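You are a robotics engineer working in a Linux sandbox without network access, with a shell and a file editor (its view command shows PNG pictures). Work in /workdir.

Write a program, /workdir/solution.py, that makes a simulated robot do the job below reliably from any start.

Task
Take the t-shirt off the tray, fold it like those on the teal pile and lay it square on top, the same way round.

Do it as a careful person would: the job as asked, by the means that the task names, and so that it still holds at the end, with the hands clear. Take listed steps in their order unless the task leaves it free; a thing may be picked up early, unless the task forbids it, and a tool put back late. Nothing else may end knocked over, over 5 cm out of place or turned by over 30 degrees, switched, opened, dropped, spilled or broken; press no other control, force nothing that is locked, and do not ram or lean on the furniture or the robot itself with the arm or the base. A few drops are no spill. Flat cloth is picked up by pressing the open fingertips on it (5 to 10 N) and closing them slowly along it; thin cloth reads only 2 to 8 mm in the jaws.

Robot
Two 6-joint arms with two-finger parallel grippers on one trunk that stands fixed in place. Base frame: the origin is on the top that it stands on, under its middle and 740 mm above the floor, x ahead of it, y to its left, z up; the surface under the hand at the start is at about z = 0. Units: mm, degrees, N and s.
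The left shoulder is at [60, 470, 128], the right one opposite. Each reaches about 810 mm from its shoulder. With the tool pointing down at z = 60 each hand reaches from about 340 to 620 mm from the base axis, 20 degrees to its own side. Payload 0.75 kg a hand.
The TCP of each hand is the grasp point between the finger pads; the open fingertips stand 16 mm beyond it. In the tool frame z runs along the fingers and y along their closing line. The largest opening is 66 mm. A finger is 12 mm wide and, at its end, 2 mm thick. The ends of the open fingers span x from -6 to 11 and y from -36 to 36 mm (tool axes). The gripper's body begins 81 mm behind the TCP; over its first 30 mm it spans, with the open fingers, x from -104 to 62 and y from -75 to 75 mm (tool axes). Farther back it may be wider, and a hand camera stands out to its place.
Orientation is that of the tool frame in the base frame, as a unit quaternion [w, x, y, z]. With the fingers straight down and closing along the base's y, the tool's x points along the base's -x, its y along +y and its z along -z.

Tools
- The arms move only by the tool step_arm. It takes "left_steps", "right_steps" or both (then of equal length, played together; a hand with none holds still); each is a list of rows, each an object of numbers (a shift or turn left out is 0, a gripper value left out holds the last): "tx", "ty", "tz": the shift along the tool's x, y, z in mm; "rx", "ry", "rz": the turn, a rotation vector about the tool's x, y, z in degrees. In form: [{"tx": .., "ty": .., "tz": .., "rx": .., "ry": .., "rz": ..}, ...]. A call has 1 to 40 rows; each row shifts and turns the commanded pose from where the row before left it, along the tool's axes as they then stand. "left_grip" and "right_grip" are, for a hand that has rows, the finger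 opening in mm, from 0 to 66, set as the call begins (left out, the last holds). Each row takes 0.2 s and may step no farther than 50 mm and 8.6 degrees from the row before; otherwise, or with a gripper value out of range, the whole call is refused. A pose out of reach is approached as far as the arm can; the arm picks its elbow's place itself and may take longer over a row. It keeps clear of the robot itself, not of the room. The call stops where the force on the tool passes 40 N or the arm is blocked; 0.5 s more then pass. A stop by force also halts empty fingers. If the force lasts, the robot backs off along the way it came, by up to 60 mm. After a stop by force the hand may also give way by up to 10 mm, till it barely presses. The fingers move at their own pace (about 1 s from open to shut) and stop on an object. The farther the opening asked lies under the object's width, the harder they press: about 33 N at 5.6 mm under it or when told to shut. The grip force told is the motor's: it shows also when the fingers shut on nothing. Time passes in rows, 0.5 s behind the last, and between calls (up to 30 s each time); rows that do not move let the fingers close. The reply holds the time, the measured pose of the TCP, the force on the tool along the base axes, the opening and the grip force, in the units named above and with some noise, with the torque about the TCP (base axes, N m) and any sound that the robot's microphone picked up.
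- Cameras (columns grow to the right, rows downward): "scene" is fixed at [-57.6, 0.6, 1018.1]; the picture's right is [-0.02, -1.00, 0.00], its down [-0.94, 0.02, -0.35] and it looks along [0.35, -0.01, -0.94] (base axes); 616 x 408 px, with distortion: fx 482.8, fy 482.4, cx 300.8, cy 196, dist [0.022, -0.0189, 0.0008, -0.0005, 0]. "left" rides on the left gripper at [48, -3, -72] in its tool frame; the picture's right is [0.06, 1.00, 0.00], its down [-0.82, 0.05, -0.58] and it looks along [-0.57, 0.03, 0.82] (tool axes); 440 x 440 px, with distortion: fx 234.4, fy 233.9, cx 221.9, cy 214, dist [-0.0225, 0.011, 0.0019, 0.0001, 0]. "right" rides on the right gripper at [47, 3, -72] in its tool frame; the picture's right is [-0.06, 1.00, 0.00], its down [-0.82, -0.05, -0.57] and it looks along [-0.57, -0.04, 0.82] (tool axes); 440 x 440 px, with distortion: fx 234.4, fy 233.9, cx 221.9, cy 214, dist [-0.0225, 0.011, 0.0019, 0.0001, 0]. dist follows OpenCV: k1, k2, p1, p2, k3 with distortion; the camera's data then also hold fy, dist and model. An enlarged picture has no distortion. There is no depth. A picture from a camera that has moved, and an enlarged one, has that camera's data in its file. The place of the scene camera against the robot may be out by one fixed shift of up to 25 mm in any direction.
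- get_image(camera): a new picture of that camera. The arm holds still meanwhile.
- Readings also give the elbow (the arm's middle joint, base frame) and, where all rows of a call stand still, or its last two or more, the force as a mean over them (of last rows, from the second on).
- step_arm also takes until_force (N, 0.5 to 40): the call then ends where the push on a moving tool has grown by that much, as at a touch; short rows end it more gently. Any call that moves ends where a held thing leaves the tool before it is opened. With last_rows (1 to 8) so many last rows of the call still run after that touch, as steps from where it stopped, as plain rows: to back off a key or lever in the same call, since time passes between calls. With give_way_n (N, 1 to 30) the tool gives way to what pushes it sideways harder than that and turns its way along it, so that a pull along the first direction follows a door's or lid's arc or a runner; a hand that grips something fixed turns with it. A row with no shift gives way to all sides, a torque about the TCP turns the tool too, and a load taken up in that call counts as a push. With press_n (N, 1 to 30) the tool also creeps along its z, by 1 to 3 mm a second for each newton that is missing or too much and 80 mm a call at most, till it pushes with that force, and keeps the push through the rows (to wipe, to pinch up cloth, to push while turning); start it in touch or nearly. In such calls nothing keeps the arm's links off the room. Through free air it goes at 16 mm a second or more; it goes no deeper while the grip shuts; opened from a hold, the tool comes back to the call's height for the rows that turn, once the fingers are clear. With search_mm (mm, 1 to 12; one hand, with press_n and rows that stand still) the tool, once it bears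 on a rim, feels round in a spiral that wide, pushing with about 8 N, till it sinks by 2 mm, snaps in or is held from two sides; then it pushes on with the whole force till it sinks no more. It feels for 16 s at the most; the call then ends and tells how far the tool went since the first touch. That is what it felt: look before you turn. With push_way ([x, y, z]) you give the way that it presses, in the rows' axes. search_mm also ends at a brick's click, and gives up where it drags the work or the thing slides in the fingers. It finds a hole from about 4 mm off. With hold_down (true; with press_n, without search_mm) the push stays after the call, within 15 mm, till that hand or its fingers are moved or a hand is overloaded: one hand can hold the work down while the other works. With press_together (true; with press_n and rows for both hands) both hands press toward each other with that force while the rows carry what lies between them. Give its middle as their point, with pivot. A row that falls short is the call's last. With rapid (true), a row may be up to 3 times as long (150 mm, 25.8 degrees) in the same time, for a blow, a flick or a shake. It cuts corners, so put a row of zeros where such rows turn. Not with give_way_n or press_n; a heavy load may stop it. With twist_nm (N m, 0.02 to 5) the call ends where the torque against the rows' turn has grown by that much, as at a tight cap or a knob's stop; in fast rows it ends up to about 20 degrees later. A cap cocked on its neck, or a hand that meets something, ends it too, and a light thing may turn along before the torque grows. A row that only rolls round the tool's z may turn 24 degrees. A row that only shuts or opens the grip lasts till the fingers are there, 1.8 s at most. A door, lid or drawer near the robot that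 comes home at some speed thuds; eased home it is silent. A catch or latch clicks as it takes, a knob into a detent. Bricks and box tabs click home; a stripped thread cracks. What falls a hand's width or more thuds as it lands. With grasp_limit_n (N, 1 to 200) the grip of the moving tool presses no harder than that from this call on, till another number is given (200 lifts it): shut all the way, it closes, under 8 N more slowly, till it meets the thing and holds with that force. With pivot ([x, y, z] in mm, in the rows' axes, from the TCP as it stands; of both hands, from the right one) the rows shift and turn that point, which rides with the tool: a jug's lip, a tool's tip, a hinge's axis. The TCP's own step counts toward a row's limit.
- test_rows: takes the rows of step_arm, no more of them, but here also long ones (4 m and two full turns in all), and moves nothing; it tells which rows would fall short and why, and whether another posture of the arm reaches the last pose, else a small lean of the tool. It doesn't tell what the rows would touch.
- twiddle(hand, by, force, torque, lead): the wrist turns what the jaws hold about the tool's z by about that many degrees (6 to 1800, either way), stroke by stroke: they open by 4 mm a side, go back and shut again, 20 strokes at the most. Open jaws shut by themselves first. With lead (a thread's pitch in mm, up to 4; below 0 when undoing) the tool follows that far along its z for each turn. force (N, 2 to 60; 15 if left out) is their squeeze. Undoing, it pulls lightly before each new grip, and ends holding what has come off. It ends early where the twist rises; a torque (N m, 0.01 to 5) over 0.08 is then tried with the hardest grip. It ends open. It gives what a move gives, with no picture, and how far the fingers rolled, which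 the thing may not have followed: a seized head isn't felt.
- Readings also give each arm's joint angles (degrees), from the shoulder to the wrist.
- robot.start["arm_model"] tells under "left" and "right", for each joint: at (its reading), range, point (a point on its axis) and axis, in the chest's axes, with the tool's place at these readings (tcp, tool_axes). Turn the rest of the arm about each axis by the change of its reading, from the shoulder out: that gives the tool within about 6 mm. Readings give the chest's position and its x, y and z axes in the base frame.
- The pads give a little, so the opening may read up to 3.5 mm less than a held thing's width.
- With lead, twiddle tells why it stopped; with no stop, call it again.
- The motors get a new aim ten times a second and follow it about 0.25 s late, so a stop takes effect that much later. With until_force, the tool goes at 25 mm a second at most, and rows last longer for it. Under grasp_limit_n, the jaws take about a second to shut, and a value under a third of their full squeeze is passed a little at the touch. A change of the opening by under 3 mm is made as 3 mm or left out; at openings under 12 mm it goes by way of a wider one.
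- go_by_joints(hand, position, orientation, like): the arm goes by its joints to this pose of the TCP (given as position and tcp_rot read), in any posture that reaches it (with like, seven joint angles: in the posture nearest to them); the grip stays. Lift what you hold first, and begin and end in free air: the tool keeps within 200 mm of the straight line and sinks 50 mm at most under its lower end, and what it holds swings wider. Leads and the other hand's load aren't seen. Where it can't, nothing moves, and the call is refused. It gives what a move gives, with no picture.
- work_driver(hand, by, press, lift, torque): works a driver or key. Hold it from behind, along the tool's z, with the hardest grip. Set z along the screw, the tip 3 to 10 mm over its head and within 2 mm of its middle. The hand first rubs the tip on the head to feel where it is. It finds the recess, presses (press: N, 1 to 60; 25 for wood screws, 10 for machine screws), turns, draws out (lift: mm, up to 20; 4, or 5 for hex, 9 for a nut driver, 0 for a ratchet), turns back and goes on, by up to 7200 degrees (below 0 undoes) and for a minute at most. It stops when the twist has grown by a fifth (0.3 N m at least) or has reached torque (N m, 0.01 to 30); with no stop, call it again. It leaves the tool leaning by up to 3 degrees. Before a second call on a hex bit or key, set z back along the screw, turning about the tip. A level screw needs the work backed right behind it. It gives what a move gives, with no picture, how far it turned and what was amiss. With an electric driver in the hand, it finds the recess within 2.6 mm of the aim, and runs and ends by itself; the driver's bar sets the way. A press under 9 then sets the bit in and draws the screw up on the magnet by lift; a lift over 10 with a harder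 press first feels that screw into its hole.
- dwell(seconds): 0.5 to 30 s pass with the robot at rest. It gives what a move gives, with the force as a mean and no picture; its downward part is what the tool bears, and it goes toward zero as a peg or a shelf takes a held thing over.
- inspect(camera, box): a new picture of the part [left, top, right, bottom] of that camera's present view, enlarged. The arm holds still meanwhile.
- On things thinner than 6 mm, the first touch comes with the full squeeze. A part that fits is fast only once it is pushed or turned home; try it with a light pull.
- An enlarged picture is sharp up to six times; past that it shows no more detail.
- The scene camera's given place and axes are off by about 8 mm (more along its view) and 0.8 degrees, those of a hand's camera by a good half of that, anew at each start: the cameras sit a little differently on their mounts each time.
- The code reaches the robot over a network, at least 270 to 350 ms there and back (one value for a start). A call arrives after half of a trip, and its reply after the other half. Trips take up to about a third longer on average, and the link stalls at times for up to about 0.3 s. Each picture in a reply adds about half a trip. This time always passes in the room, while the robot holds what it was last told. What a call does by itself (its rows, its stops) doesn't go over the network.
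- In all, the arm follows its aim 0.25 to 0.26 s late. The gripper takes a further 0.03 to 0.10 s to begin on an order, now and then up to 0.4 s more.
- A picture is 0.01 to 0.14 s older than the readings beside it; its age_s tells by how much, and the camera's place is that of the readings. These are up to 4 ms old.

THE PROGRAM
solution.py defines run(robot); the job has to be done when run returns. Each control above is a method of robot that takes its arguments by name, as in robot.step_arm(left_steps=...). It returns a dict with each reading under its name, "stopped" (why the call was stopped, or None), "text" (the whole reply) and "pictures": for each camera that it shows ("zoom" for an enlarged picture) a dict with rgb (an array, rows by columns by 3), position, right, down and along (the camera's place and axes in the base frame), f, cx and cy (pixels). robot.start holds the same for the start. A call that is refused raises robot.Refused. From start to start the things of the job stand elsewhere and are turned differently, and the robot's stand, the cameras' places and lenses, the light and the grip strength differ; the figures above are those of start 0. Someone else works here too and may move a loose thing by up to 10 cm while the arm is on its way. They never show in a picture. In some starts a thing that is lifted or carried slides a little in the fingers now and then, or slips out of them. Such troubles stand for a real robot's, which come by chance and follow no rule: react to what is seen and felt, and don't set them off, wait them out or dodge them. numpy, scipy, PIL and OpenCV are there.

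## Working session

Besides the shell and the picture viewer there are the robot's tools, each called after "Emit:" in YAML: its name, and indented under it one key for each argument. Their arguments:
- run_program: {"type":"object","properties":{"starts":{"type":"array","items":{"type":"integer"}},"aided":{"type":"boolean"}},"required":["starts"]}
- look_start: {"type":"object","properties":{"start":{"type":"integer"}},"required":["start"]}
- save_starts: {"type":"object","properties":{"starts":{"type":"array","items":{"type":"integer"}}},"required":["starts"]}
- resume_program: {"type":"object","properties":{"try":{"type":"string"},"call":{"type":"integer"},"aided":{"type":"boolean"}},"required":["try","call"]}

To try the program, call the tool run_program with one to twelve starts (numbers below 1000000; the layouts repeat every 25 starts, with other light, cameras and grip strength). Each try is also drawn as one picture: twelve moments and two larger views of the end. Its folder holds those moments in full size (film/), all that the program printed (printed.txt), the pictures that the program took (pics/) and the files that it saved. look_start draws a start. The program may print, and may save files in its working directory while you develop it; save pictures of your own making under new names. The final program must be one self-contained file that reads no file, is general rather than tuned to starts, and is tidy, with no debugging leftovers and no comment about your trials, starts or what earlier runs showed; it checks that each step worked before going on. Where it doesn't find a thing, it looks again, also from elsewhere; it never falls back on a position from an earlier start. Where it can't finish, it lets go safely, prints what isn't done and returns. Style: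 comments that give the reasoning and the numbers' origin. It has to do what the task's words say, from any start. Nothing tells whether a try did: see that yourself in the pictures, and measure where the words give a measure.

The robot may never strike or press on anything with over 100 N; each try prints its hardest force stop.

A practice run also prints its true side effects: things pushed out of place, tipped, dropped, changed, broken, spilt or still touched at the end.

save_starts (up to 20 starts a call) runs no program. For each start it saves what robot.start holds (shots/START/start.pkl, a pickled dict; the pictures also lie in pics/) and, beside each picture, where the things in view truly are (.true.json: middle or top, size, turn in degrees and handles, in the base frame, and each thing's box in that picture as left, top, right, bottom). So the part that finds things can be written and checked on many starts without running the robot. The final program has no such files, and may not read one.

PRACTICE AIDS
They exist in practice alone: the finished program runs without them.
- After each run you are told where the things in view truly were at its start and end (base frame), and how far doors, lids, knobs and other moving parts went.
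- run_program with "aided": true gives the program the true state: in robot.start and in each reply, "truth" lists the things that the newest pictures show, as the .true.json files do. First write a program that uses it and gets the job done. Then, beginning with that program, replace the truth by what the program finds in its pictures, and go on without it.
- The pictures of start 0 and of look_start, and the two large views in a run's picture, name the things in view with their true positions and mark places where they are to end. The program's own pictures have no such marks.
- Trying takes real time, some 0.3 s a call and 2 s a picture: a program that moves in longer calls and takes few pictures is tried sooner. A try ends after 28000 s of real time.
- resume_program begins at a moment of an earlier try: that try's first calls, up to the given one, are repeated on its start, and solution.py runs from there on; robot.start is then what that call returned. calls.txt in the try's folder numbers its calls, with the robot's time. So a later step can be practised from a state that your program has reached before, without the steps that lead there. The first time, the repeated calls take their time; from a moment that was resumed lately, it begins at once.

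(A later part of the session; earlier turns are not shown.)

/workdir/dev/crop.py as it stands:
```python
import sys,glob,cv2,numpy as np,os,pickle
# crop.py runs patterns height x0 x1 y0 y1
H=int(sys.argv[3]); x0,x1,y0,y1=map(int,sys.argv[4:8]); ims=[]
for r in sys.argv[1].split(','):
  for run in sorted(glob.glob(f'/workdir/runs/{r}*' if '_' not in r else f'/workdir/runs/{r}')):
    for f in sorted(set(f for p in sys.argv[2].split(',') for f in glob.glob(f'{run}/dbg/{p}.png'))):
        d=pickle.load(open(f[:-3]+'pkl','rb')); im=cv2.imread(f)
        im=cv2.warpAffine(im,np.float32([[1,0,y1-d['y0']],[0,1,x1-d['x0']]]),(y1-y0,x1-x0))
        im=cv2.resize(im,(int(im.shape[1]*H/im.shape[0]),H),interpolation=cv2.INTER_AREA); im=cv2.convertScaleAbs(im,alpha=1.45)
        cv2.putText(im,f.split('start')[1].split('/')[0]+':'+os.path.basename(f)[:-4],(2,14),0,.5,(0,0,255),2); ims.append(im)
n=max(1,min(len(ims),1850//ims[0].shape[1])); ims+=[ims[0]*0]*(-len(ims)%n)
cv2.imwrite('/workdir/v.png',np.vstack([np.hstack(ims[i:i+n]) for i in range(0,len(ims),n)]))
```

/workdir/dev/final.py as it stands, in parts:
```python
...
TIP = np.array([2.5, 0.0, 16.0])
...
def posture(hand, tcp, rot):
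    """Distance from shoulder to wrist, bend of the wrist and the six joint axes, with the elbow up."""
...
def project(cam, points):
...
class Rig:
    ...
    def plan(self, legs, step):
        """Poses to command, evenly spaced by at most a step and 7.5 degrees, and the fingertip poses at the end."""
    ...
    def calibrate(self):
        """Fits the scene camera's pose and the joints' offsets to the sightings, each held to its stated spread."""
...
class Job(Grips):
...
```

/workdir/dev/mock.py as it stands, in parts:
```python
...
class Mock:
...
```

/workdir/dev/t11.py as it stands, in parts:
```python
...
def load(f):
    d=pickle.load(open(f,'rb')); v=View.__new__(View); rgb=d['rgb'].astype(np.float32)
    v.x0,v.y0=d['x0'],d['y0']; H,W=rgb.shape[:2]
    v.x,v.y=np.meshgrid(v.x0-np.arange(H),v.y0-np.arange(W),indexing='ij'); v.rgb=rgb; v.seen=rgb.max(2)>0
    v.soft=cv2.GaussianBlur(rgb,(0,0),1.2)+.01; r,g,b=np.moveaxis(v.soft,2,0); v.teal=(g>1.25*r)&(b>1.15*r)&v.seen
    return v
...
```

View /workdir/v.png

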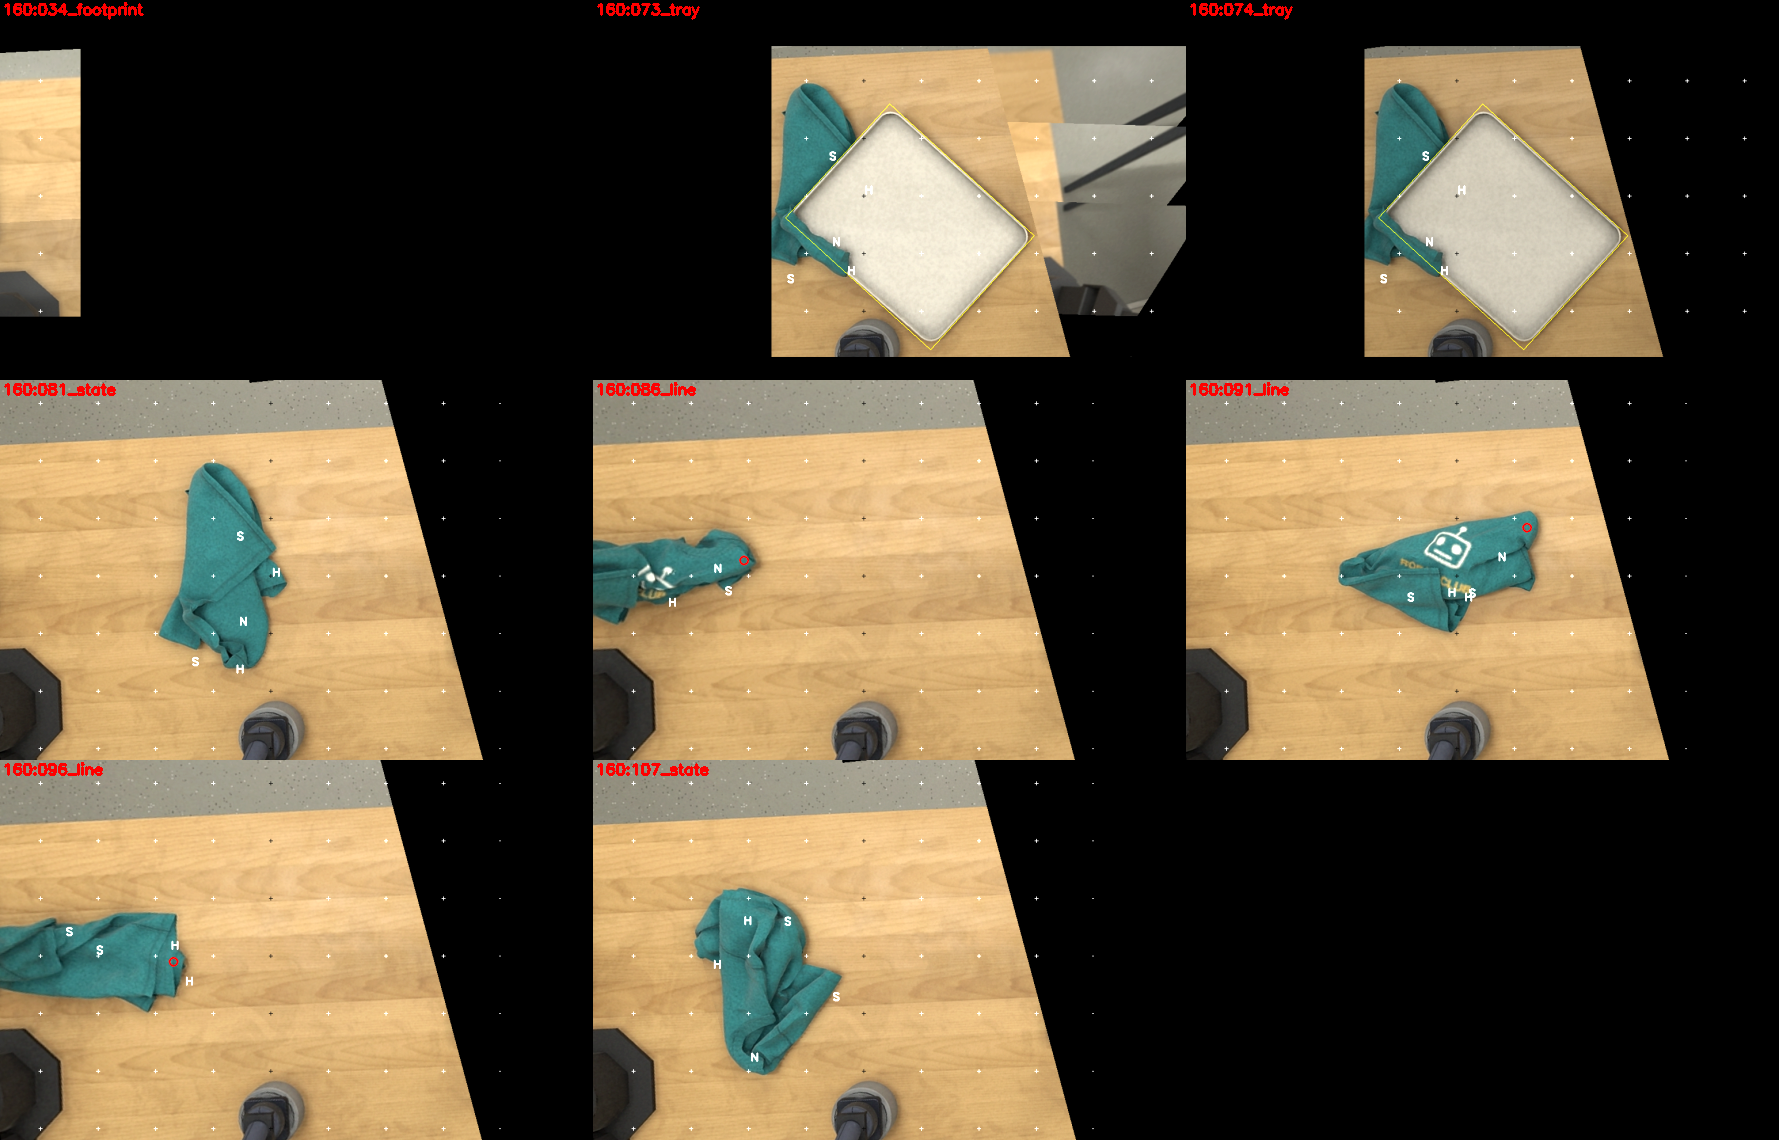

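```bash
cd /workdir; grep -n '' runs/037_start160/log.txt | sed -n '1,16p;26,27p;42p' | sed -E 's/ [0-9]+r\]/]/; s/  +/ /g' | cut -c1-420; ls runs/037_start160; head -60 runs/037_start160/calls.txt | cut -c1-200; python3 -c "
import pickle;s=pickle.load(open('shots/10/start.pkl','rb'))
for h in ('left','right'):
  print(s[h+'_position'],s[h+'_tcp_rot'],s[h+'_joint angles'])
print(s['arm_model']['right'])"; grep -l 'joint 5' runs/03*/log.txt
```

```text
1:[1 4s] l [397.2 302.3 39.6] F[-6.2 1.8 1.4] g0.0/19
2:[3 7s] l [327.6 154.1 38.4] F[-5.7 4.4 1.2] g0.0/19
3:[5 9s] l [231.9 182.7 34. ] F[ 6.1 -3.8 -3.6] g0.0/19
4:[7 12s] l [427.4 121.8 85.9] F[-8.1 2.6 2.5] g0.0/19
5:[9 15s] l [437.3 299. 90.9] F[-2.1 -1.2 -3.8] g0.0/19
6:[11 18s] l [332.2 249.8 194.6] F[ 8.2 0.4 -1.1] g0.0/19
7:[13 24s] l [298.7 537. 238.9] F[-5.6 -1.7 -5. ] g50.1/0
8:[14 28s] r [ 399.6 -183.1 148.8] F[-7.4 -4.5 -2.3] g0.0/20
9:[16 30s] r [ 335.2 -150. 139.8] F[ 9.4 4.8 -0.7] g0.0/21
10:[18 33s] r [ 234.6 -180. 144.4] F[ 7.4 4.1 -0.3] g0.0/20
11:[20 36s] r [ 426.5 -120.2 147.6] F[-7.9 -3.2 0.7] g0.0/20
12:[22 38s] r [ 442.6 -178.5 143.2] F[ 5.8 2.6 -0.9] g0.0/20
13:[24 40s] r [ 333. -218.4 192.8] F[ 7.4 2.5 -1.4] g0.0/21
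14:[26 45s] r [ 298.8 -538. 237.9] F[-5. 1.6 -4.7] g50.1/0
15:[26 45s] calibration [1.3 0.9 1.1 1.5 1.2 1. 1.2 2.4 0.7 0.5 2.3]
16:[28 48s] l [169.8 399.4 320.3] F[ 0.5 0. -5.9] g66.1/0
26:[41 74s] r [ 333.4 -134.6 285.3] F[ -8.8 -9.7 -10.1] g7.3/16 right hand out of reach, approached as far as the arm can: row 8 (row 8: joint 5 at its end (1 is at the shoulder); short by 21.0 mm and 3.0 degrees)
27:[41 74s] TROUBLE unload_tray an arm fell short of its way
42:[53 93s] r [166.4 166.9 53.4] F[ -3.5 -17.5 -2.4] g7.3/15
calls.txt
dbg
film
film.png
log.txt
pics
printed.txt
solution.py
1 4.5 s step_arm
2 4.8 s inspect
3 7.0 s step_arm
4 7.3 s inspect
5 9.3 s step_arm
6 9.6 s inspect
7 12.2 s step_arm
8 12.5 s inspect
9 14.9 s step_arm
10 15.2 s inspect
11 17.6 s step_arm
12 17.9 s inspect
13 23.5 s step_arm
14 28.4 s step_arm
15 28.7 s inspect
16 30.5 s step_arm
17 30.8 s inspect
18 32.8 s step_arm
19 33.1 s inspect
20 35.5 s step_arm
21 35.8 s inspect
22 37.6 s step_arm
23 37.9 s inspect
24 40.1 s step_arm
25 40.4 s inspect
26 45.3 s step_arm
27 45.7 s get_image
28 48.0 s step_arm
29 48.4 s get_image
30 51.3 s step_arm
31 51.6 s get_image
32 54.4 s step_arm
33 54.7 s get_image
34 57.8 s step_arm
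35 58.2 s inspect
36 62.2 s step_arm
37 64.6 s step_arm
38 66.5 s step_arm
39 68.3 s step_arm
40 71.9 s step_arm
41 74.5 s step_arm
42 76.1 s step_arm
43 77.3 s step_arm
44 78.5 s step_arm
45 79.7 s step_arm
46 80.9 s step_arm
47 82.1 s step_arm
48 83.3 s step_arm
49 84.5 s step_arm
50 85.7 s step_arm
51 86.9 s step_arm
52 88.1 s step_arm
53 93.1 s step_arm
54 94.7 s step_arm
55 99.2 s step_arm
56 99.5 s inspect
57 105.0 s step_arm
58 107.4 s step_arm
59 109.2 s step_arm
60 111.0 s step_arm
[396.7, 470.4, 291.1] [-0.006, 0.001, 1.0, -0.001] [-0.1, -2.7, 0.0, 81.1, 0.1, 102.4, -0.2]
[305.9, -423.8, 296.5] [-0.004, 0.0, 1.0, -0.001] [10.7, -18.9, 0.0, 96.4, 0.0, 103.0, 10.6]
{'at': [10.68, -18.9, 0.0, 96.38, 0.0, 102.99, 10.59], 'range': [[-175.0, 175.0], [-104.0, 70.0], [0.0, 0.0], [2.0, 178.0], [-175.0, 175.0], [-105.0, 126.0], [-175.0, 175.0]], 'point': [[60.0, -470.0, -48.0], [60.0, -470.0, 0.0], [60.0, -470.0, 0.0], [19.9, -477.6, 303.1], [211.7, -441.4, 346.5], [307.6, -423.3, 368.2], [306.8, -423.4, 263.4]], 'axis': [[0.0, 0.0, 1.0], [-0.1854, 0.9827, 0.0], [0.0, 0.0, 0.0], [-0.1854, 0.9827, 0.0], [0.9593, 0.181, 0.2168], [-0.1854, 0.9827, 0.0], [-0.0081, -0.0015, -1.0]], 'slides': [False, False, False, False, False, False, False], 'tcp': [306.1, -423.6, 168.4], 'tool_axes': [[-1.0, -0.0009, 0.0073], [-0.0009, 1.0, -0.0015], [-0.0073, -0.0015, -1.0]]}
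runs/037_start160/log.txt
```

View /workdir/runs/037_start160/film.png

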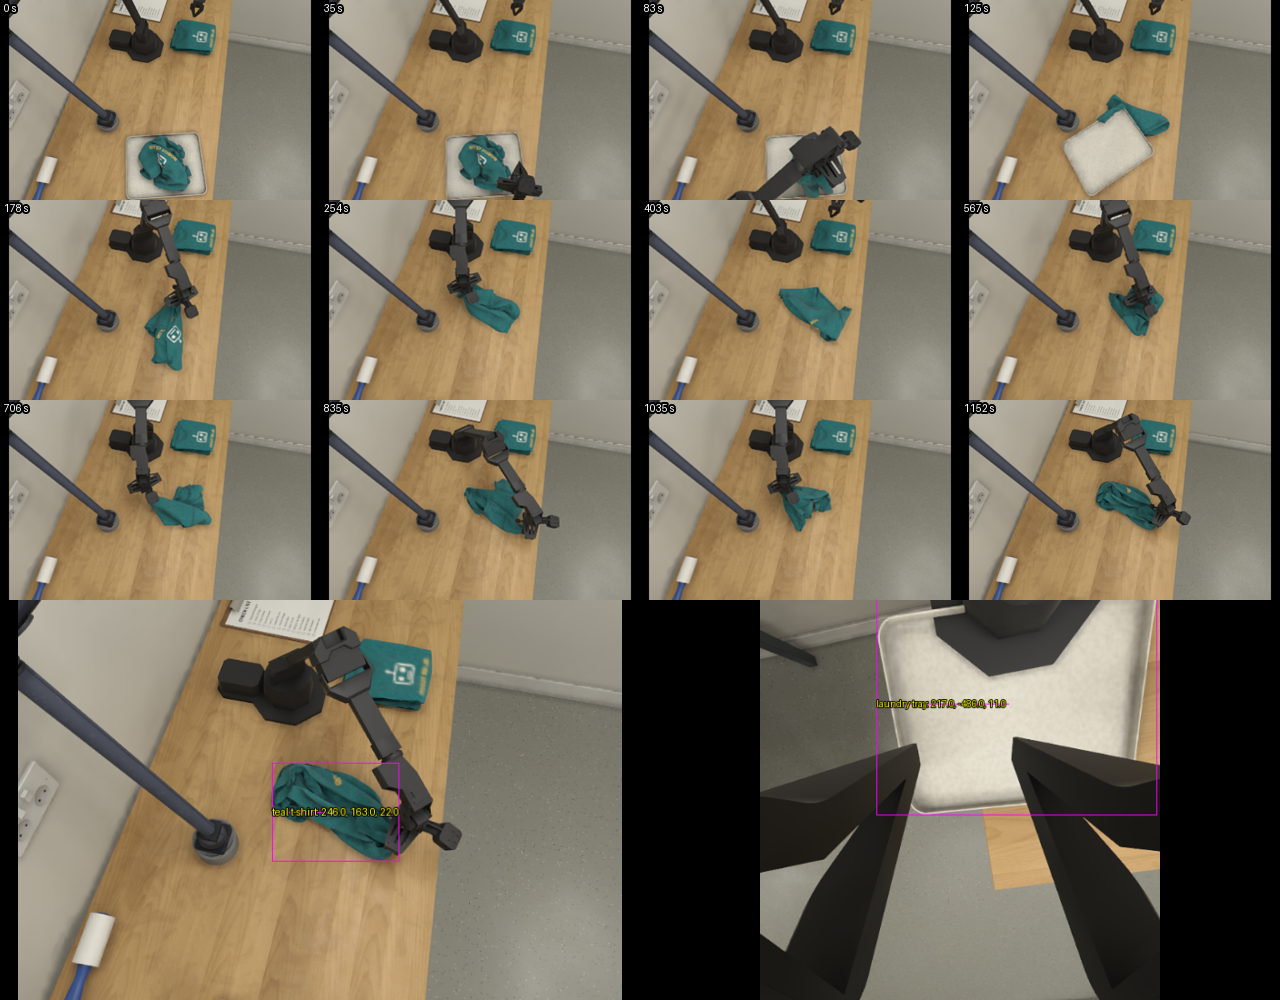

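```bash
cd /workdir; python3 dev/crop.py 037 '*placed' 400 130 520 0 370
```

```text
(no output)
```

View /workdir/v.png

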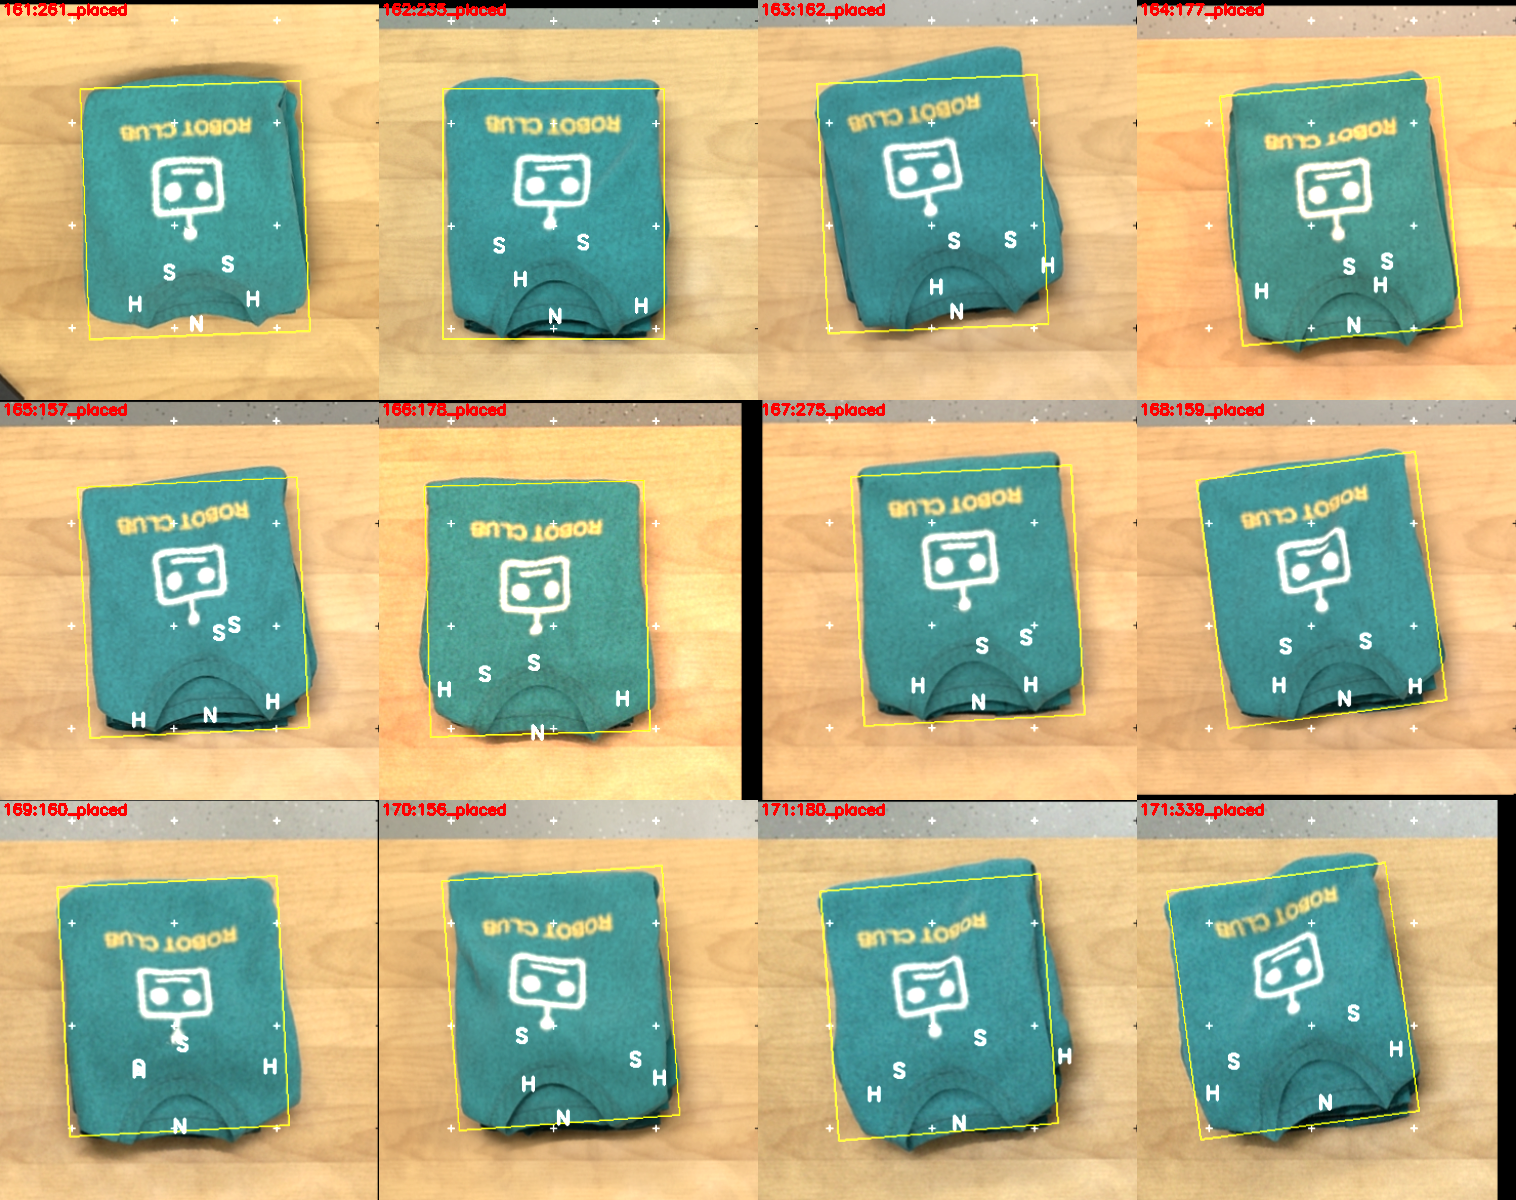

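```bash
cd /workdir; python3 dev/crop.py 037_start163,037_start171,037_start168,037_start165 '*held,*placed' 340 130 520 0 370; for s in 163 171 168; do grep -B12 -A0 'judge neck' runs/037_start$s/log.txt | grep -vE 'print|footprint' | sed -E 's/ [0-9]+r\]/]/; s/  +/ /g' | cut -c1-170; done; grep -h '] TS ' runs/037_start163/log.txt | cut -c1-1200
```

```text
[154 389s] held [-3.6 22.5] 2.0
[155 395s] l [167.9 263.1 303.2] F[-2.3 2.9 -7. ] g7.3/10 r [181.4 116.3 300.3] F[ -4.6 -15. -9.9] g7.3/18
[156 397s] l [167. 238.4 301.8] F[-0.7 4.7 -6.2] g7.3/11 r [194.4 98.7 284.2] F[ 2.9 12.8 3.8] g7.3/18
[157 403s] l [401.3 280. 63.8] F[-8.9 1.3 1.3] g7.6/11 r [426.3 135.4 65.8] F[-7.6 -6.9 6.3] g7.3/19
[158 403s] held [ 1.4 -1.8] 7.9
[159 406s] l [402.3 280.4 63.9] F[-1.4 1.4 1. ] g33.7/0 r [433.6 132.8 64.9] F[-0.9 -2.5 4.5] g33.7/0
[160 409s] l [444. 287.6 107.9] F[-1.7 -0.2 -5.1] g33.7/0 r [470.4 139.6 79.6] F[-1.6 0.2 -4.7] g34.3/0
[161 414s] l [301.5 537.1 226.9] F[-0.1 -0.1 -4.9] g33.7/0 r [ 299.6 -537. 233. ] F[-2.2 0.5 -5.6] g34.3/0
[162 414s] judge neck [-99.7 -7.4] slant 6.9 spacing 56.8 [26. 2.8 -9. 15.9]
[172 424s] held [-17.6 11.3] 2.0
[173 430s] l [162. 252.5 306.8] F[-1.9 4.4 -6.9] g6.2/31 r [183.5 104.5 303.3] F[ -4.5 -14.4 -9.1] g6.9/32
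[174 431s] l [166.7 240.3 306.6] F[-0.8 3.4 -3.9] g6.2/30 r [194.6 99.1 288.7] F[ 3.7 13.3 5.4] g6.9/31
[175 438s] l [403.9 277.8 67.7] F[-7.4 1.3 -0.4] g6.2/31 r [425.9 134.1 68.2] F[-3. -2.6 4.2] g7.0/31
[176 438s] held [-11.3 1.3] 4.9
[177 440s] l [405.2 278. 68. ] F[-6.7 1.4 -0.5] g34.2/0 r [432.4 131.3 64.5] F[ -8.9 -11.1 1.9] g33.9/0
[178 443s] l [444. 284.3 112.8] F[ 0.9 -0.1 -4.8] g34.2/0 r [471.9 137.5 89.4] F[ 8.7 9.4 -2.6] g34.0/0
[179 448s] l [297.9 539.1 227.1] F[ 0.4 0.1 -4.1] g34.2/0 r [ 298. -535.4 230.8] F[-1.6 0.6 -5.9] g34.0/0
[180 448s] judge neck [-116.5 -0.1] slant 3.2 spacing 57.1 [15.4 3.1 4.6 9. ]
--
[330 821s] l [319.4 36.9 15. ] F[-0.9 1.3 6.4] g43.5/0 r [ 324.6 -110.7 16.2] F[1.5 1.3 6.8] g44.2/0
[331 824s] l [319.3 36.7 13.9] F[-4.5 5.4 6.8] g5.7/31 r [ 325.1 -111. 16.1] F[3.4 3.9 7.4] g7.6/23
[332 827s] l [395.4 30.6 311.9] F[ 4.5 -5.4 1.1] g5.7/31 r [ 391.6 -110.9 331.4] F[-9.6 -7.8 -9.9] g6.4/19
[333 832s] l [167.6 264.4 299.3] F[ 3.5 -2.2 4.2] g5.7/31 r [193.5 121.3 298.4] F[-1.4 -3.7 -0.6] g6.4/19
[334 838s] l [402.4 304.6 67.6] F[-7.7 0.5 0.9] g5.7/31 r [425.3 162.5 68.9] F[-1.5 -0.4 5.8] g6.6/20
[335 838s] held [-3.3 -5.8] 2.0
[336 840s] l [404.6 305.1 67.5] F[-5.3 0.8 0.7] g33.7/0 r [431.1 159.5 66.1] F[-11.2 -13.2 3.5] g33.5/0
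[337 842s] l [444.4 313.2 112.1] F[ 0.1 -0.5 -4.8] g33.7/0 r [470.2 166.1 87.4] F[ 8.7 9.8 -3.7] g33.6/0
[338 848s] l [300.2 536.9 227.7] F[ 1.7 0.1 -5.3] g33.7/0 r [ 300.3 -538.5 234.1] F[-2.5 -0.4 -5.4] g33.6/0
[339 848s] judge neck [-100.8 -24.4] slant 10.7 spacing 55.9 [12.9 8. 0.5 -4.4]
[151 389s] held [-3.6 -9.7] 2.0
[152 395s] l [177.3 238.8 304.8] F[-2. 4. -5.9] g6.0/32 r [205.9 94.2 302.5] F[ -5. -11.8 -7.3] g6.0/14
[153 397s] l [182.9 248. 305. ] F[ 0.8 -2.6 1.6] g6.0/32 r [203.3 105. 303.2] F[-2.5 -8.4 -4.5] g6.0/14
[154 403s] l [417.7 280.1 65.2] F[-8.8 1.5 0.7] g6.0/32 r [435.6 132.9 65. ] F[-11.2 -10.6 5.1] g6.4/15
[155 403s] held [-5.8 2. ] -0.5
[156 406s] l [419.2 280.6 65.3] F[-4.3 2.3 1.3] g34.0/0 r [444. 129.4 63.6] F[-0.5 -2.1 3.9] g34.0/0
[157 408s] l [460.2 285.3 108.4] F[-0.5 0.7 -5.2] g34.0/0 r [481. 135.3 81.3] F[-0.9 0.7 -5.5] g34.4/0
[158 413s] l [299.3 538.3 231.5] F[ 0.5 -0.6 -5.3] g34.0/0 r [ 301.5 -535.8 232.5] F[ 0.7 0.6 -4.4] g34.4/0
[159 413s] judge neck [-108.2 -9.7] slant 5.6 spacing 55.8 [ 4.1 0.4 -4.9 0.1]
[162 414s 2005r] TS [{'name': 'teal t-shirt', 'centre': [342.0, 190.0, 56.0], 'corners': [[464.0, 111.0, 61.0], [420.0, 310.0, 54.0], [200.0, 267.0, 44.0], [248.0, 71.0, 49.0]], 'top_z': 78.0, 'own_corners': [[261.0, 87.0, 45.0], [240.0, 196.0, 46.0], [285.0, 178.0, 62.0], [286.0, 123.0, 60.0]], 'lies_open': 0.28, 'neck': [216.0, 176.0, 38.0]}] [([337.0, 199.0, 31.0], 102.0), ([324.0, 197.0, 10.0], 99.0)]
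```

View /workdir/v.png

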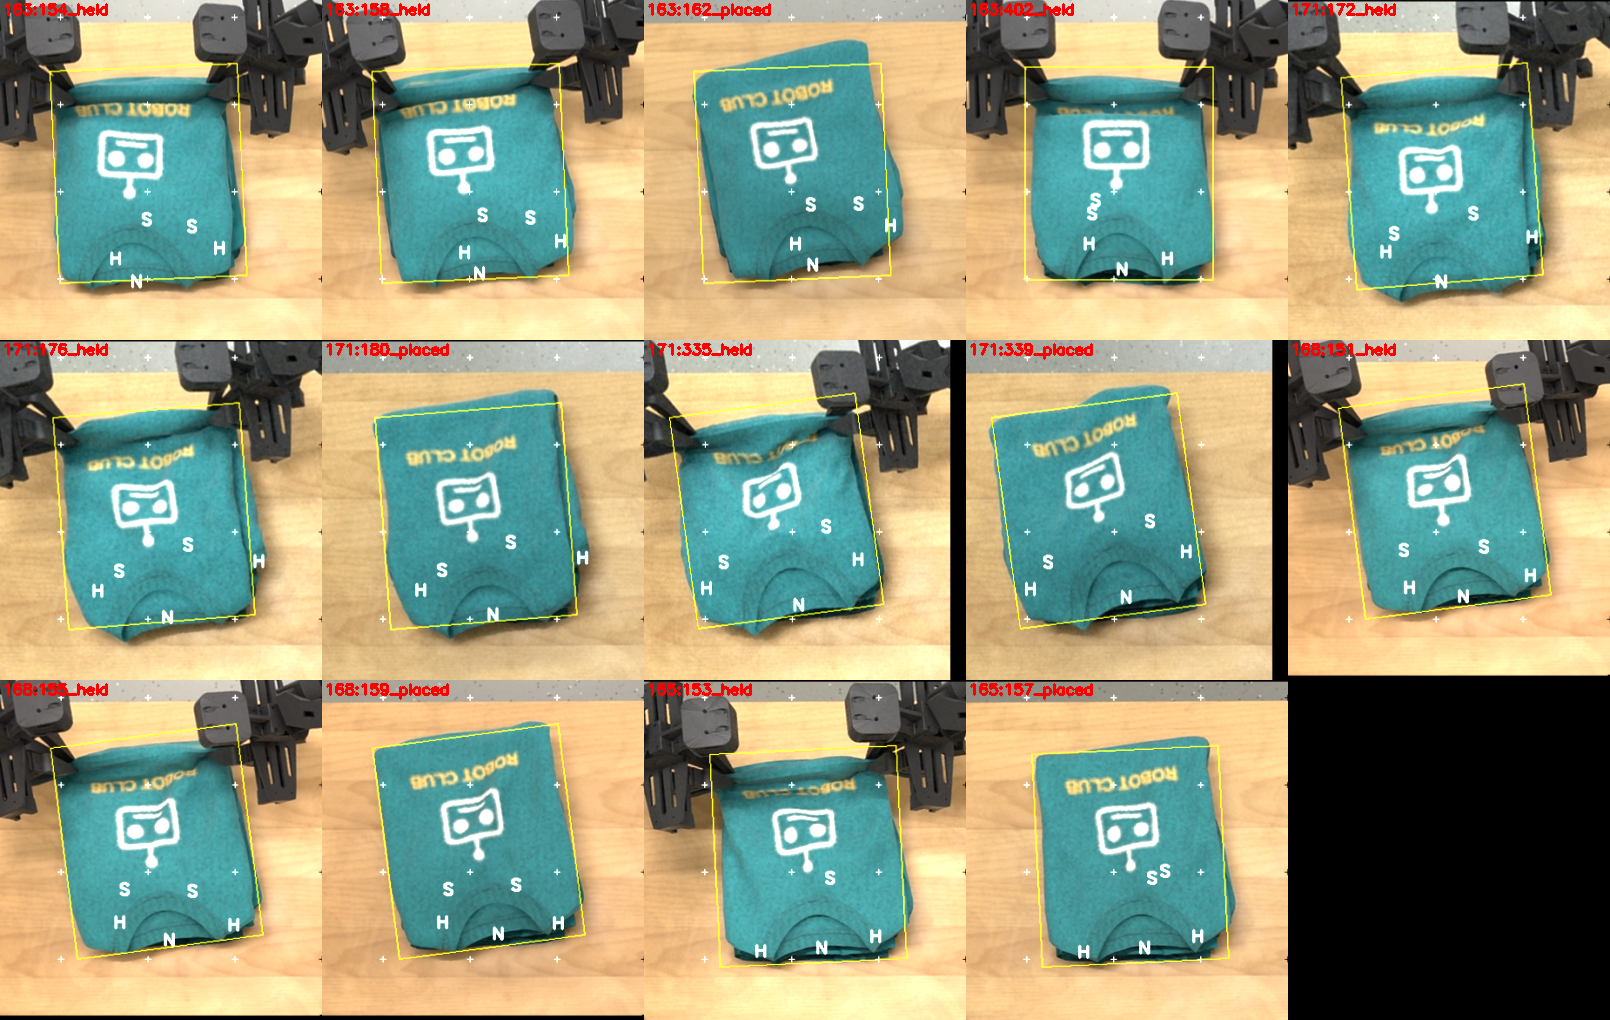

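```bash
cd /workdir; grep -B9 -A34 'TROUBLE fetch_pile stopped' runs/037_start167/log.txt | sed -E 's/ [0-9]+r\]/]/; s/  +/ /g; s/stops so far.*40 N//' | cut -c1-170; for s in 161 162 163 164 165 166 168 169 170 171; do echo == $s; grep -B5 'pile print' runs/037_start$s/log.txt >/dev/null; awk '/packet/{p=1} p&&/ l \[/{a[n++]=$0} /pile print/{for(i=n-5;i<n-2;i++)print a[i]; exit}' runs/037_start$s/log.txt | sed -E 's/ [0-9]+r\]/]/; s/  +/ /g' | cut -c1-100; done; python3 dev/crop.py 037_start167 '2[2-6]*footprint,2[2-6]*packet' 380 100 560 -200 800
```

```text
[226 555s] l [172.5 396.8 320. ] F[ 2.1 0.5 -2.8] g66.0/0
[228 558s] l [216. 397.2 322.6] F[ 3.8 -1.9 6. ] g66.0/0
[230 562s] l [287.6 397. 324.1] F[-2.5 0.3 -0.4] g66.0/0
[232 565s] l [302.3 533.1 241.8] F[-0.4 -0.2 2.6] g66.0/0
[232 565s] footprint [315.5 586.5] 0.0 [227. 213.]
[233 570s] l [312.9 737.3 18.7] F[1.2 1.3 3.4] g66.0/0
[234 573s] l [312.9 737.7 11.1] F[1.7 1.6 4.3] g66.0/0
[235 575s] l [312.8 737.8 6.8] F[0.5 0.7 3.3] g66.0/0
[236 582s] l [318.1 289.5 15.6] F[ 0.8 0. -0.6] g66.0/0  (the readings are from after the stop); the commanded pose is now the measured one
[236 582s] TROUBLE fetch_pile stopped in row 32 (left hand): the force on the tool passed its limit at 40 N (the readings are from after the stop); the commanded pose is 
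[237 584s] l [317.2 289.8 15. ] F[ 3.4 -3.5 1.6] g40.0/0 r [ 300.7 -537.3 233.3] F[ 0.6 -0.5 1. ] g39.6/0 
[238 588s] l [296.9 540.2 236.4] F[-4.7 -1.7 -5.2] g40.0/0 r [ 300.7 -537.2 233.1] F[ 0.7 -0.3 0.8] g39.6/0 
[240 590s] l [168.5 482. 320.4] F[ 0.5 1.5 -4.3] g66.0/0 
[242 594s] l [213.6 483. 324.4] F[ 3.3 -0.1 6.7] g66.0/0 
[244 597s] l [285.1 482.6 326.8] F[-0.1 -0.5 3.4] g66.0/0 
[246 600s] l [297.8 540.2 242.5] F[ 1.3 -1. 2.1] g66.0/0 
[246 600s] footprint [330.1 206.7] 5.7 [230.4 166.6]
[246 600s] TROUBLE fetch_pile the pile does not stand free and in full view
[247 602s] l [296.5 541.9 239.8] F[-0.4 -0.8 1.4] g40.0/0 r [ 300.6 -537.2 232.9] F[ 0.6 -0.6 0.2] g39.6/0 
[248 603s] l [296.4 541.8 239.6] F[-1. -1.1 1.6] g40.0/0 r [ 300.6 -537.2 232.9] F[0.4 0. 0. ] g39.6/0 
[250 606s] l [168.8 305.1 324.2] F[-1.4 4.7 -7. ] g66.0/0 
[252 610s] l [214.2 301.4 325.7] F[ 1.1 -2.8 5.5] g66.0/0 
[254 613s] l [286.5 303.6 328.5] F[-1. -0.5 2.7] g66.0/0 
[256 617s] l [298.9 541.1 240. ] F[-3.3 -0.4 -2.9] g66.0/0 
[256 617s] footprint [331. 179.1] 3.1 [227.2 216.5]
[257 622s] l [323.1 333.5 20.1] F[ 0.9 -0.5 3.2] g66.0/0 
[258 625s] l [322.8 333.8 14.2] F[1.5 0. 4.6] g66.0/0 
[259 627s] l [323.3 333.7 10.1] F[ 1.2 -1. 3.9] g66.0/0 
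[260 628s] l [312.5 279.1 17.6] F[-5.2 5.6 1.8] g66.0/0 
[261 630s] l [311.6 320.1 158.6] F[ 0.6 -1.4 -4.5] g66.0/0 
[262 634s] l [294.9 537.9 234.4] F[-4.8 -1. -5.4] g66.0/0 
[263 634s] footprint [329.7 165.7] 2.9 [228.5 214.7]
[263 634s] print 2874 1680
[263 634s] pile print (array([-90.7, -4.5]), np.float64(-0.14867237365226058), np.float64(57.23907124561555))
[263 634s] print 2874 1680
[265 640s] l [336.4 11.3 14.7] F[ 0. -2.4 4.1] g44.0/0 r [ 330.1 -139. 15.3] F[1.4 0.4 6.7] g43.6/0 
[266 642s] l [336.6 10.7 12. ] F[-2.3 2.8 6.9] g43.9/0 r [ 330.1 -139.2 14.6] F[1.5 0.2 8.2] g43.7/1 
[267 646s] l [338.5 9.5 12.4] F[0.2 0.2 6.7] g6.5/26 r [ 330. -139.1 14.4] F[2.2 2.2 7.3] g7.2/22 
[268 649s] l [408.5 2.8 305.3] F[ 1.6 -2.1 -1.7] g6.4/25 r [ 405.4 -139.3 333.6] F[-9.2 -6.4 -9.2] g6.7/20 
[269 654s] l [178.3 223.6 300.2] F[ 4.1 -3.9 5.3] g6.4/26 r [193.1 84.1 278.4] F[ 4.7 13.3 6.4] g6.7/21 
[270 660s] l [415.3 247. 66.9] F[-8.3 1.4 0.7] g6.4/26 r [426.6 97.3 80.1] F[-10.4 -12.2 -1.2] g6.7/21 
[271 660s] print 2416 791
[271 660s] held [ 8.8 -7.5] 2.0
[272 662s] l [416.3 247.2 66.9] F[-4.5 1.6 1.4] g34.4/0 r [427.1 97.5 80.5] F[-2.1 -2.9 -0.8] g33.7/0 
== 161
[244 687s] l [317.4 730.5 9.9] F[0.3 0.8 3.6] g65.9/0
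[245 689s] l [317.4 730.5 5.9] F[0. 1. 3.] g65.9/0
[246 696s] l [312.8 289.6 14.7] F[-4.5 11. 14.5] g65.9/0
== 162
[218 577s] l [313.2 735.3 10.6] F[0.9 1. 3.3] g65.8/0
[219 578s] l [313.5 735.9 5.7] F[0.2 0.6 3.9] g65.8/0
[220 585s] l [311.8 308.5 14.9] F[-7.2 9. 11.9] g66.1/0
== 163
[141 349s] l [320.4 734.1 7.5] F[1.2 2.5 3.1] g65.7/0
[142 351s] l [321. 734.5 4. ] F[0.8 1.6 7.5] g65.3/0
[143 358s] l [315.6 313.7 8.8] F[-7.2 5.6 2.3] g65.7/0
== 164
[155 381s] l [287.8 733.6 -1.5] F[-0.2 0.9 3.3] g66.0/0
[156 382s] l [287.6 733.5 -1.9] F[1. 1. 6.7] g66.0/0
[157 390s] l [301.7 288.9 8.3] F[-5.7 9.7 10.7] g66.0/0
== 165
[140 353s] l [314.4 739.7 8.4] F[0.8 0. 3.9] g65.9/0
[141 355s] l [314.1 739.8 4.1] F[1.3 0.4 4.9] g65.9/0
[142 362s] l [313. 294.3 14.7] F[-5. 9. 11.1] g65.9/0
== 166
[157 389s] l [312.5 733.6 6.8] F[0.7 2.2 2.3] g65.9/0
[158 391s] l [312.2 733.4 2.4] F[1. 1.1 5.8] g65.9/0
[159 398s] l [313.6 329.5 11.9] F[-4.5 5.5 7.2] g65.9/0
== 168
[138 345s] l [312.7 739.5 11.5] F[1.3 1.3 3.6] g65.6/0
[139 347s] l [312.5 739.3 7.4] F[1.1 1.4 3.4] g65.6/0
[140 354s] l [312.8 300.6 17.8] F[-3.9 6. 5.5] g65.6/0
== 169
[143 342s] l [313.4 730.8 4.2] F[1. 0.2 3.8] g66.0/0
[144 344s] l [313.6 731. 2.5] F[-0.4 0.7 9.4] g65.7/0
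[145 350s] l [308.2 312.8 7.7] F[-5.2 5.1 3.1] g66.0/0
== 170
[139 358s] l [318.9 740.3 10. ] F[2.2 1.8 3.2] g65.9/0
[140 360s] l [319.1 740.3 6. ] F[1.6 1.1 3.8] g65.9/0
[141 367s] l [313.7 306.1 15.5] F[-5.7 5.6 6.2] g65.9/0
== 171
[159 384s] l [313.2 734.5 1.5] F[0.9 2. 5.2] g65.9/0
[160 385s] l [313.2 734.5 1.4] F[1. 2. 5.2] g65.9/0
[161 392s] l [306. 305. 8.1] F[-5.6 4. 1.3] g65.9/0
```

View /workdir/v.png

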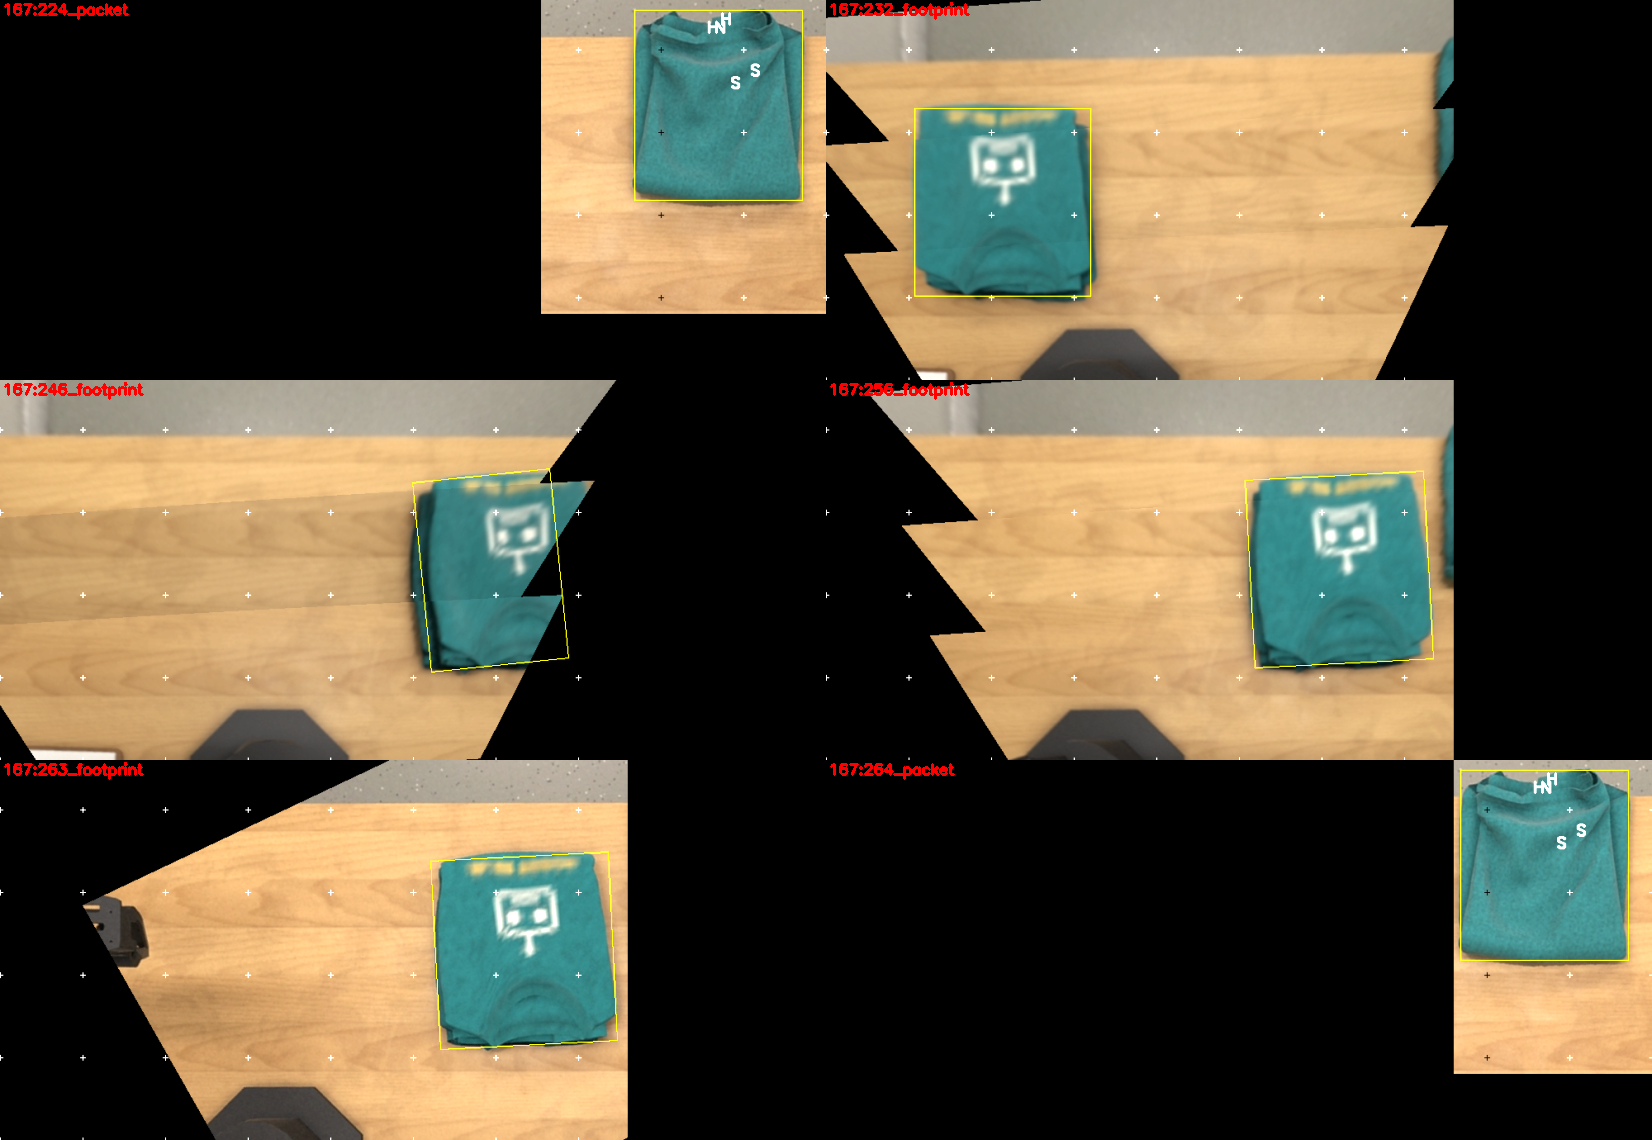

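```bash
cd /workdir/dev; cat > t14.py <<'EOF'
from mock import *
import final; from final import *
final.fingertip_pixel=lambda cam,tcp,rot: project(cam,tcp+rot@TIP)
import glob
for st in sorted(int(p.split('/')[-1]) for p in glob.glob('/workdir/shots/*'))[:50]:
    m=Mock(st); j=Job(m); plan=j.plan; L=[]
    def p(legs,step):
        path,last=plan(legs,step)
        L.append(min(posture(h,*q[h])[1] for q in path for h in q))
        return path,last
    j.plan=p; m.render=lambda c:c; j.calibrate(); print(st,np.round(L).astype(int))
EOF
python3 t14.py; cat >> t10.py <<'EOF'
EOF
```

```text
0 [55 48 48 52 61 77 74 70 59 59 61 61 77 74]
1 [57 48 48 52 61 77 74 68 59 59 61 61 77 74]
2 [55 48 48 52 61 77 74 68 59 59 61 61 77 74]
3 [56 48 48 52 61 77 74 69 59 59 61 61 77 74]
4 [55 48 48 52 61 77 74 69 59 59 61 61 77 74]
5 [55 48 48 52 61 77 74 68 59 59 61 61 77 74]
6 [55 48 48 52 61 77 74 69 59 59 61 61 77 74]
7 [56 48 48 52 61 77 74 67 59 59 61 61 77 74]
8 [55 48 48 52 61 77 74 69 59 59 61 61 77 74]
9 [57 48 48 52 61 77 74 68 59 59 61 61 77 74]
10 [57 48 48 52 61 77 74 69 59 59 61 61 77 74]
11 [57 48 48 52 61 77 74 71 59 59 61 61 77 74]
12 [55 48 48 52 61 77 74 70 59 59 61 61 77 74]
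13 [58 48 48 52 61 77 74 69 59 59 61 61 77 74]
14 [55 48 48 52 61 77 74 67 59 59 61 61 77 74]
15 [57 48 48 52 61 77 74 69 59 59 61 61 77 74]
16 [55 48 48 52 61 77 74 68 59 59 61 61 77 74]
17 [55 48 48 52 61 77 74 68 59 59 61 61 77 74]
18 [57 48 48 52 61 77 74 69 59 59 61 61 77 74]
19 [55 48 48 52 61 77 74 70 59 59 61 61 77 74]
20 [57 48 48 52 61 77 74 69 59 59 61 61 77 74]
21 [57 48 48 52 61 77 74 70 59 59 61 61 77 74]
22 [55 48 48 52 61 77 74 70 59 59 61 61 77 74]
23 [57 48 48 52 61 77 74 68 59 59 61 61 77 74]
24 [55 48 48 52 61 77 74 70 59 59 61 61 77 74]
25 [52 52 52 52 58 49 46 69 59 59 61 61 77 74]
26 [57 48 48 52 61 77 74 68 59 59 61 61 77 74]
27 [55 48 48 52 61 77 74 69 59 59 61 61 77 74]
28 [57 48 48 52 61 77 74 69 59 59 61 61 77 74]
29 [57 48 48 52 61 77 74 69 59 59 61 61 77 74]
30 [55 48 48 52 61 77 74 69 59 59 61 61 77 74]
31 [55 48 48 52 61 77 74 70 59 59 61 61 77 74]
32 [55 48 48 52 61 77 74 70 59 59 61 61 77 74]
33 [55 48 48 52 61 77 74 69 59 59 61 61 77 74]
34 [57 48 48 52 61 77 74 70 59 59 61 61 77 74]
35 [55 48 48 52 61 77 74 68 59 59 61 61 77 74]
36 [57 48 48 52 61 77 74 68 59 59 61 61 77 74]
37 [55 48 48 52 61 77 74 71 59 59 61 61 77 74]
38 [55 48 48 52 61 77 74 69 59 59 61 61 77 74]
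39 [57 48 48 52 61 77 74 69 59 59 61 61 77 74]
40 [55 48 48 52 61 77 74 69 59 59 61 61 77 74]
41 [57 48 48 52 61 77 74 69 59 59 61 61 77 74]
42 [57 48 48 52 61 77 74 71 59 59 61 61 77 74]
43 [57 48 48 52 61 77 74 70 59 59 61 61 77 74]
44 [57 48 48 52 61 77 74 66 59 59 61 61 77 74]
45 [55 48 48 52 61 77 74 70 59 59 61 61 77 74]
46 [57 48 48 52 61 77 74 69 59 59 61 61 77 74]
47 [57 48 48 52 61 77 74 70 59 59 61 61 77 74]
48 [57 48 48 52 61 77 74 70 59 59 61 61 77 74]
49 [56 48 48 52 61 77 74 66 59 59 61 61 77 74]
```

Emit:
save_starts:
  starts: [160]

```text
shots/160: start.pkl, pics/000_scene.true.json, pics/000_right.true.json, pics/000_left.true.json
```

```bash
cd /workdir; python3 -c "
import pickle,glob
for st in sorted(int(p.split('/')[-1]) for p in glob.glob('/workdir/shots/*')):
  s=pickle.load(open(f'shots/{st}/start.pkl','rb'))
  a=[s[h+'_joint angles'] for h in ('left','right')]
  if st==160 or min(a[0][5],a[1][5])<30: print(st,a,s['right_position'],s['right_tcp_rot'])
"; cd dev; sed -i 's/\[:50\]/[-1:]/' t14.py; python3 t14.py
```

```text
160 [[-0.1, -19.4, 0.0, 91.7, 0.1, 108.3, -0.3], [16.6, -24.2, 0.0, 94.7, -0.1, 109.9, 16.6]] [264.1, -409.3, 326.4] [-0.004, 0.0, 1.0, -0.002]
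160 [57 48 48 52 61 77 74 58 59 59 61 61 69 69]
```

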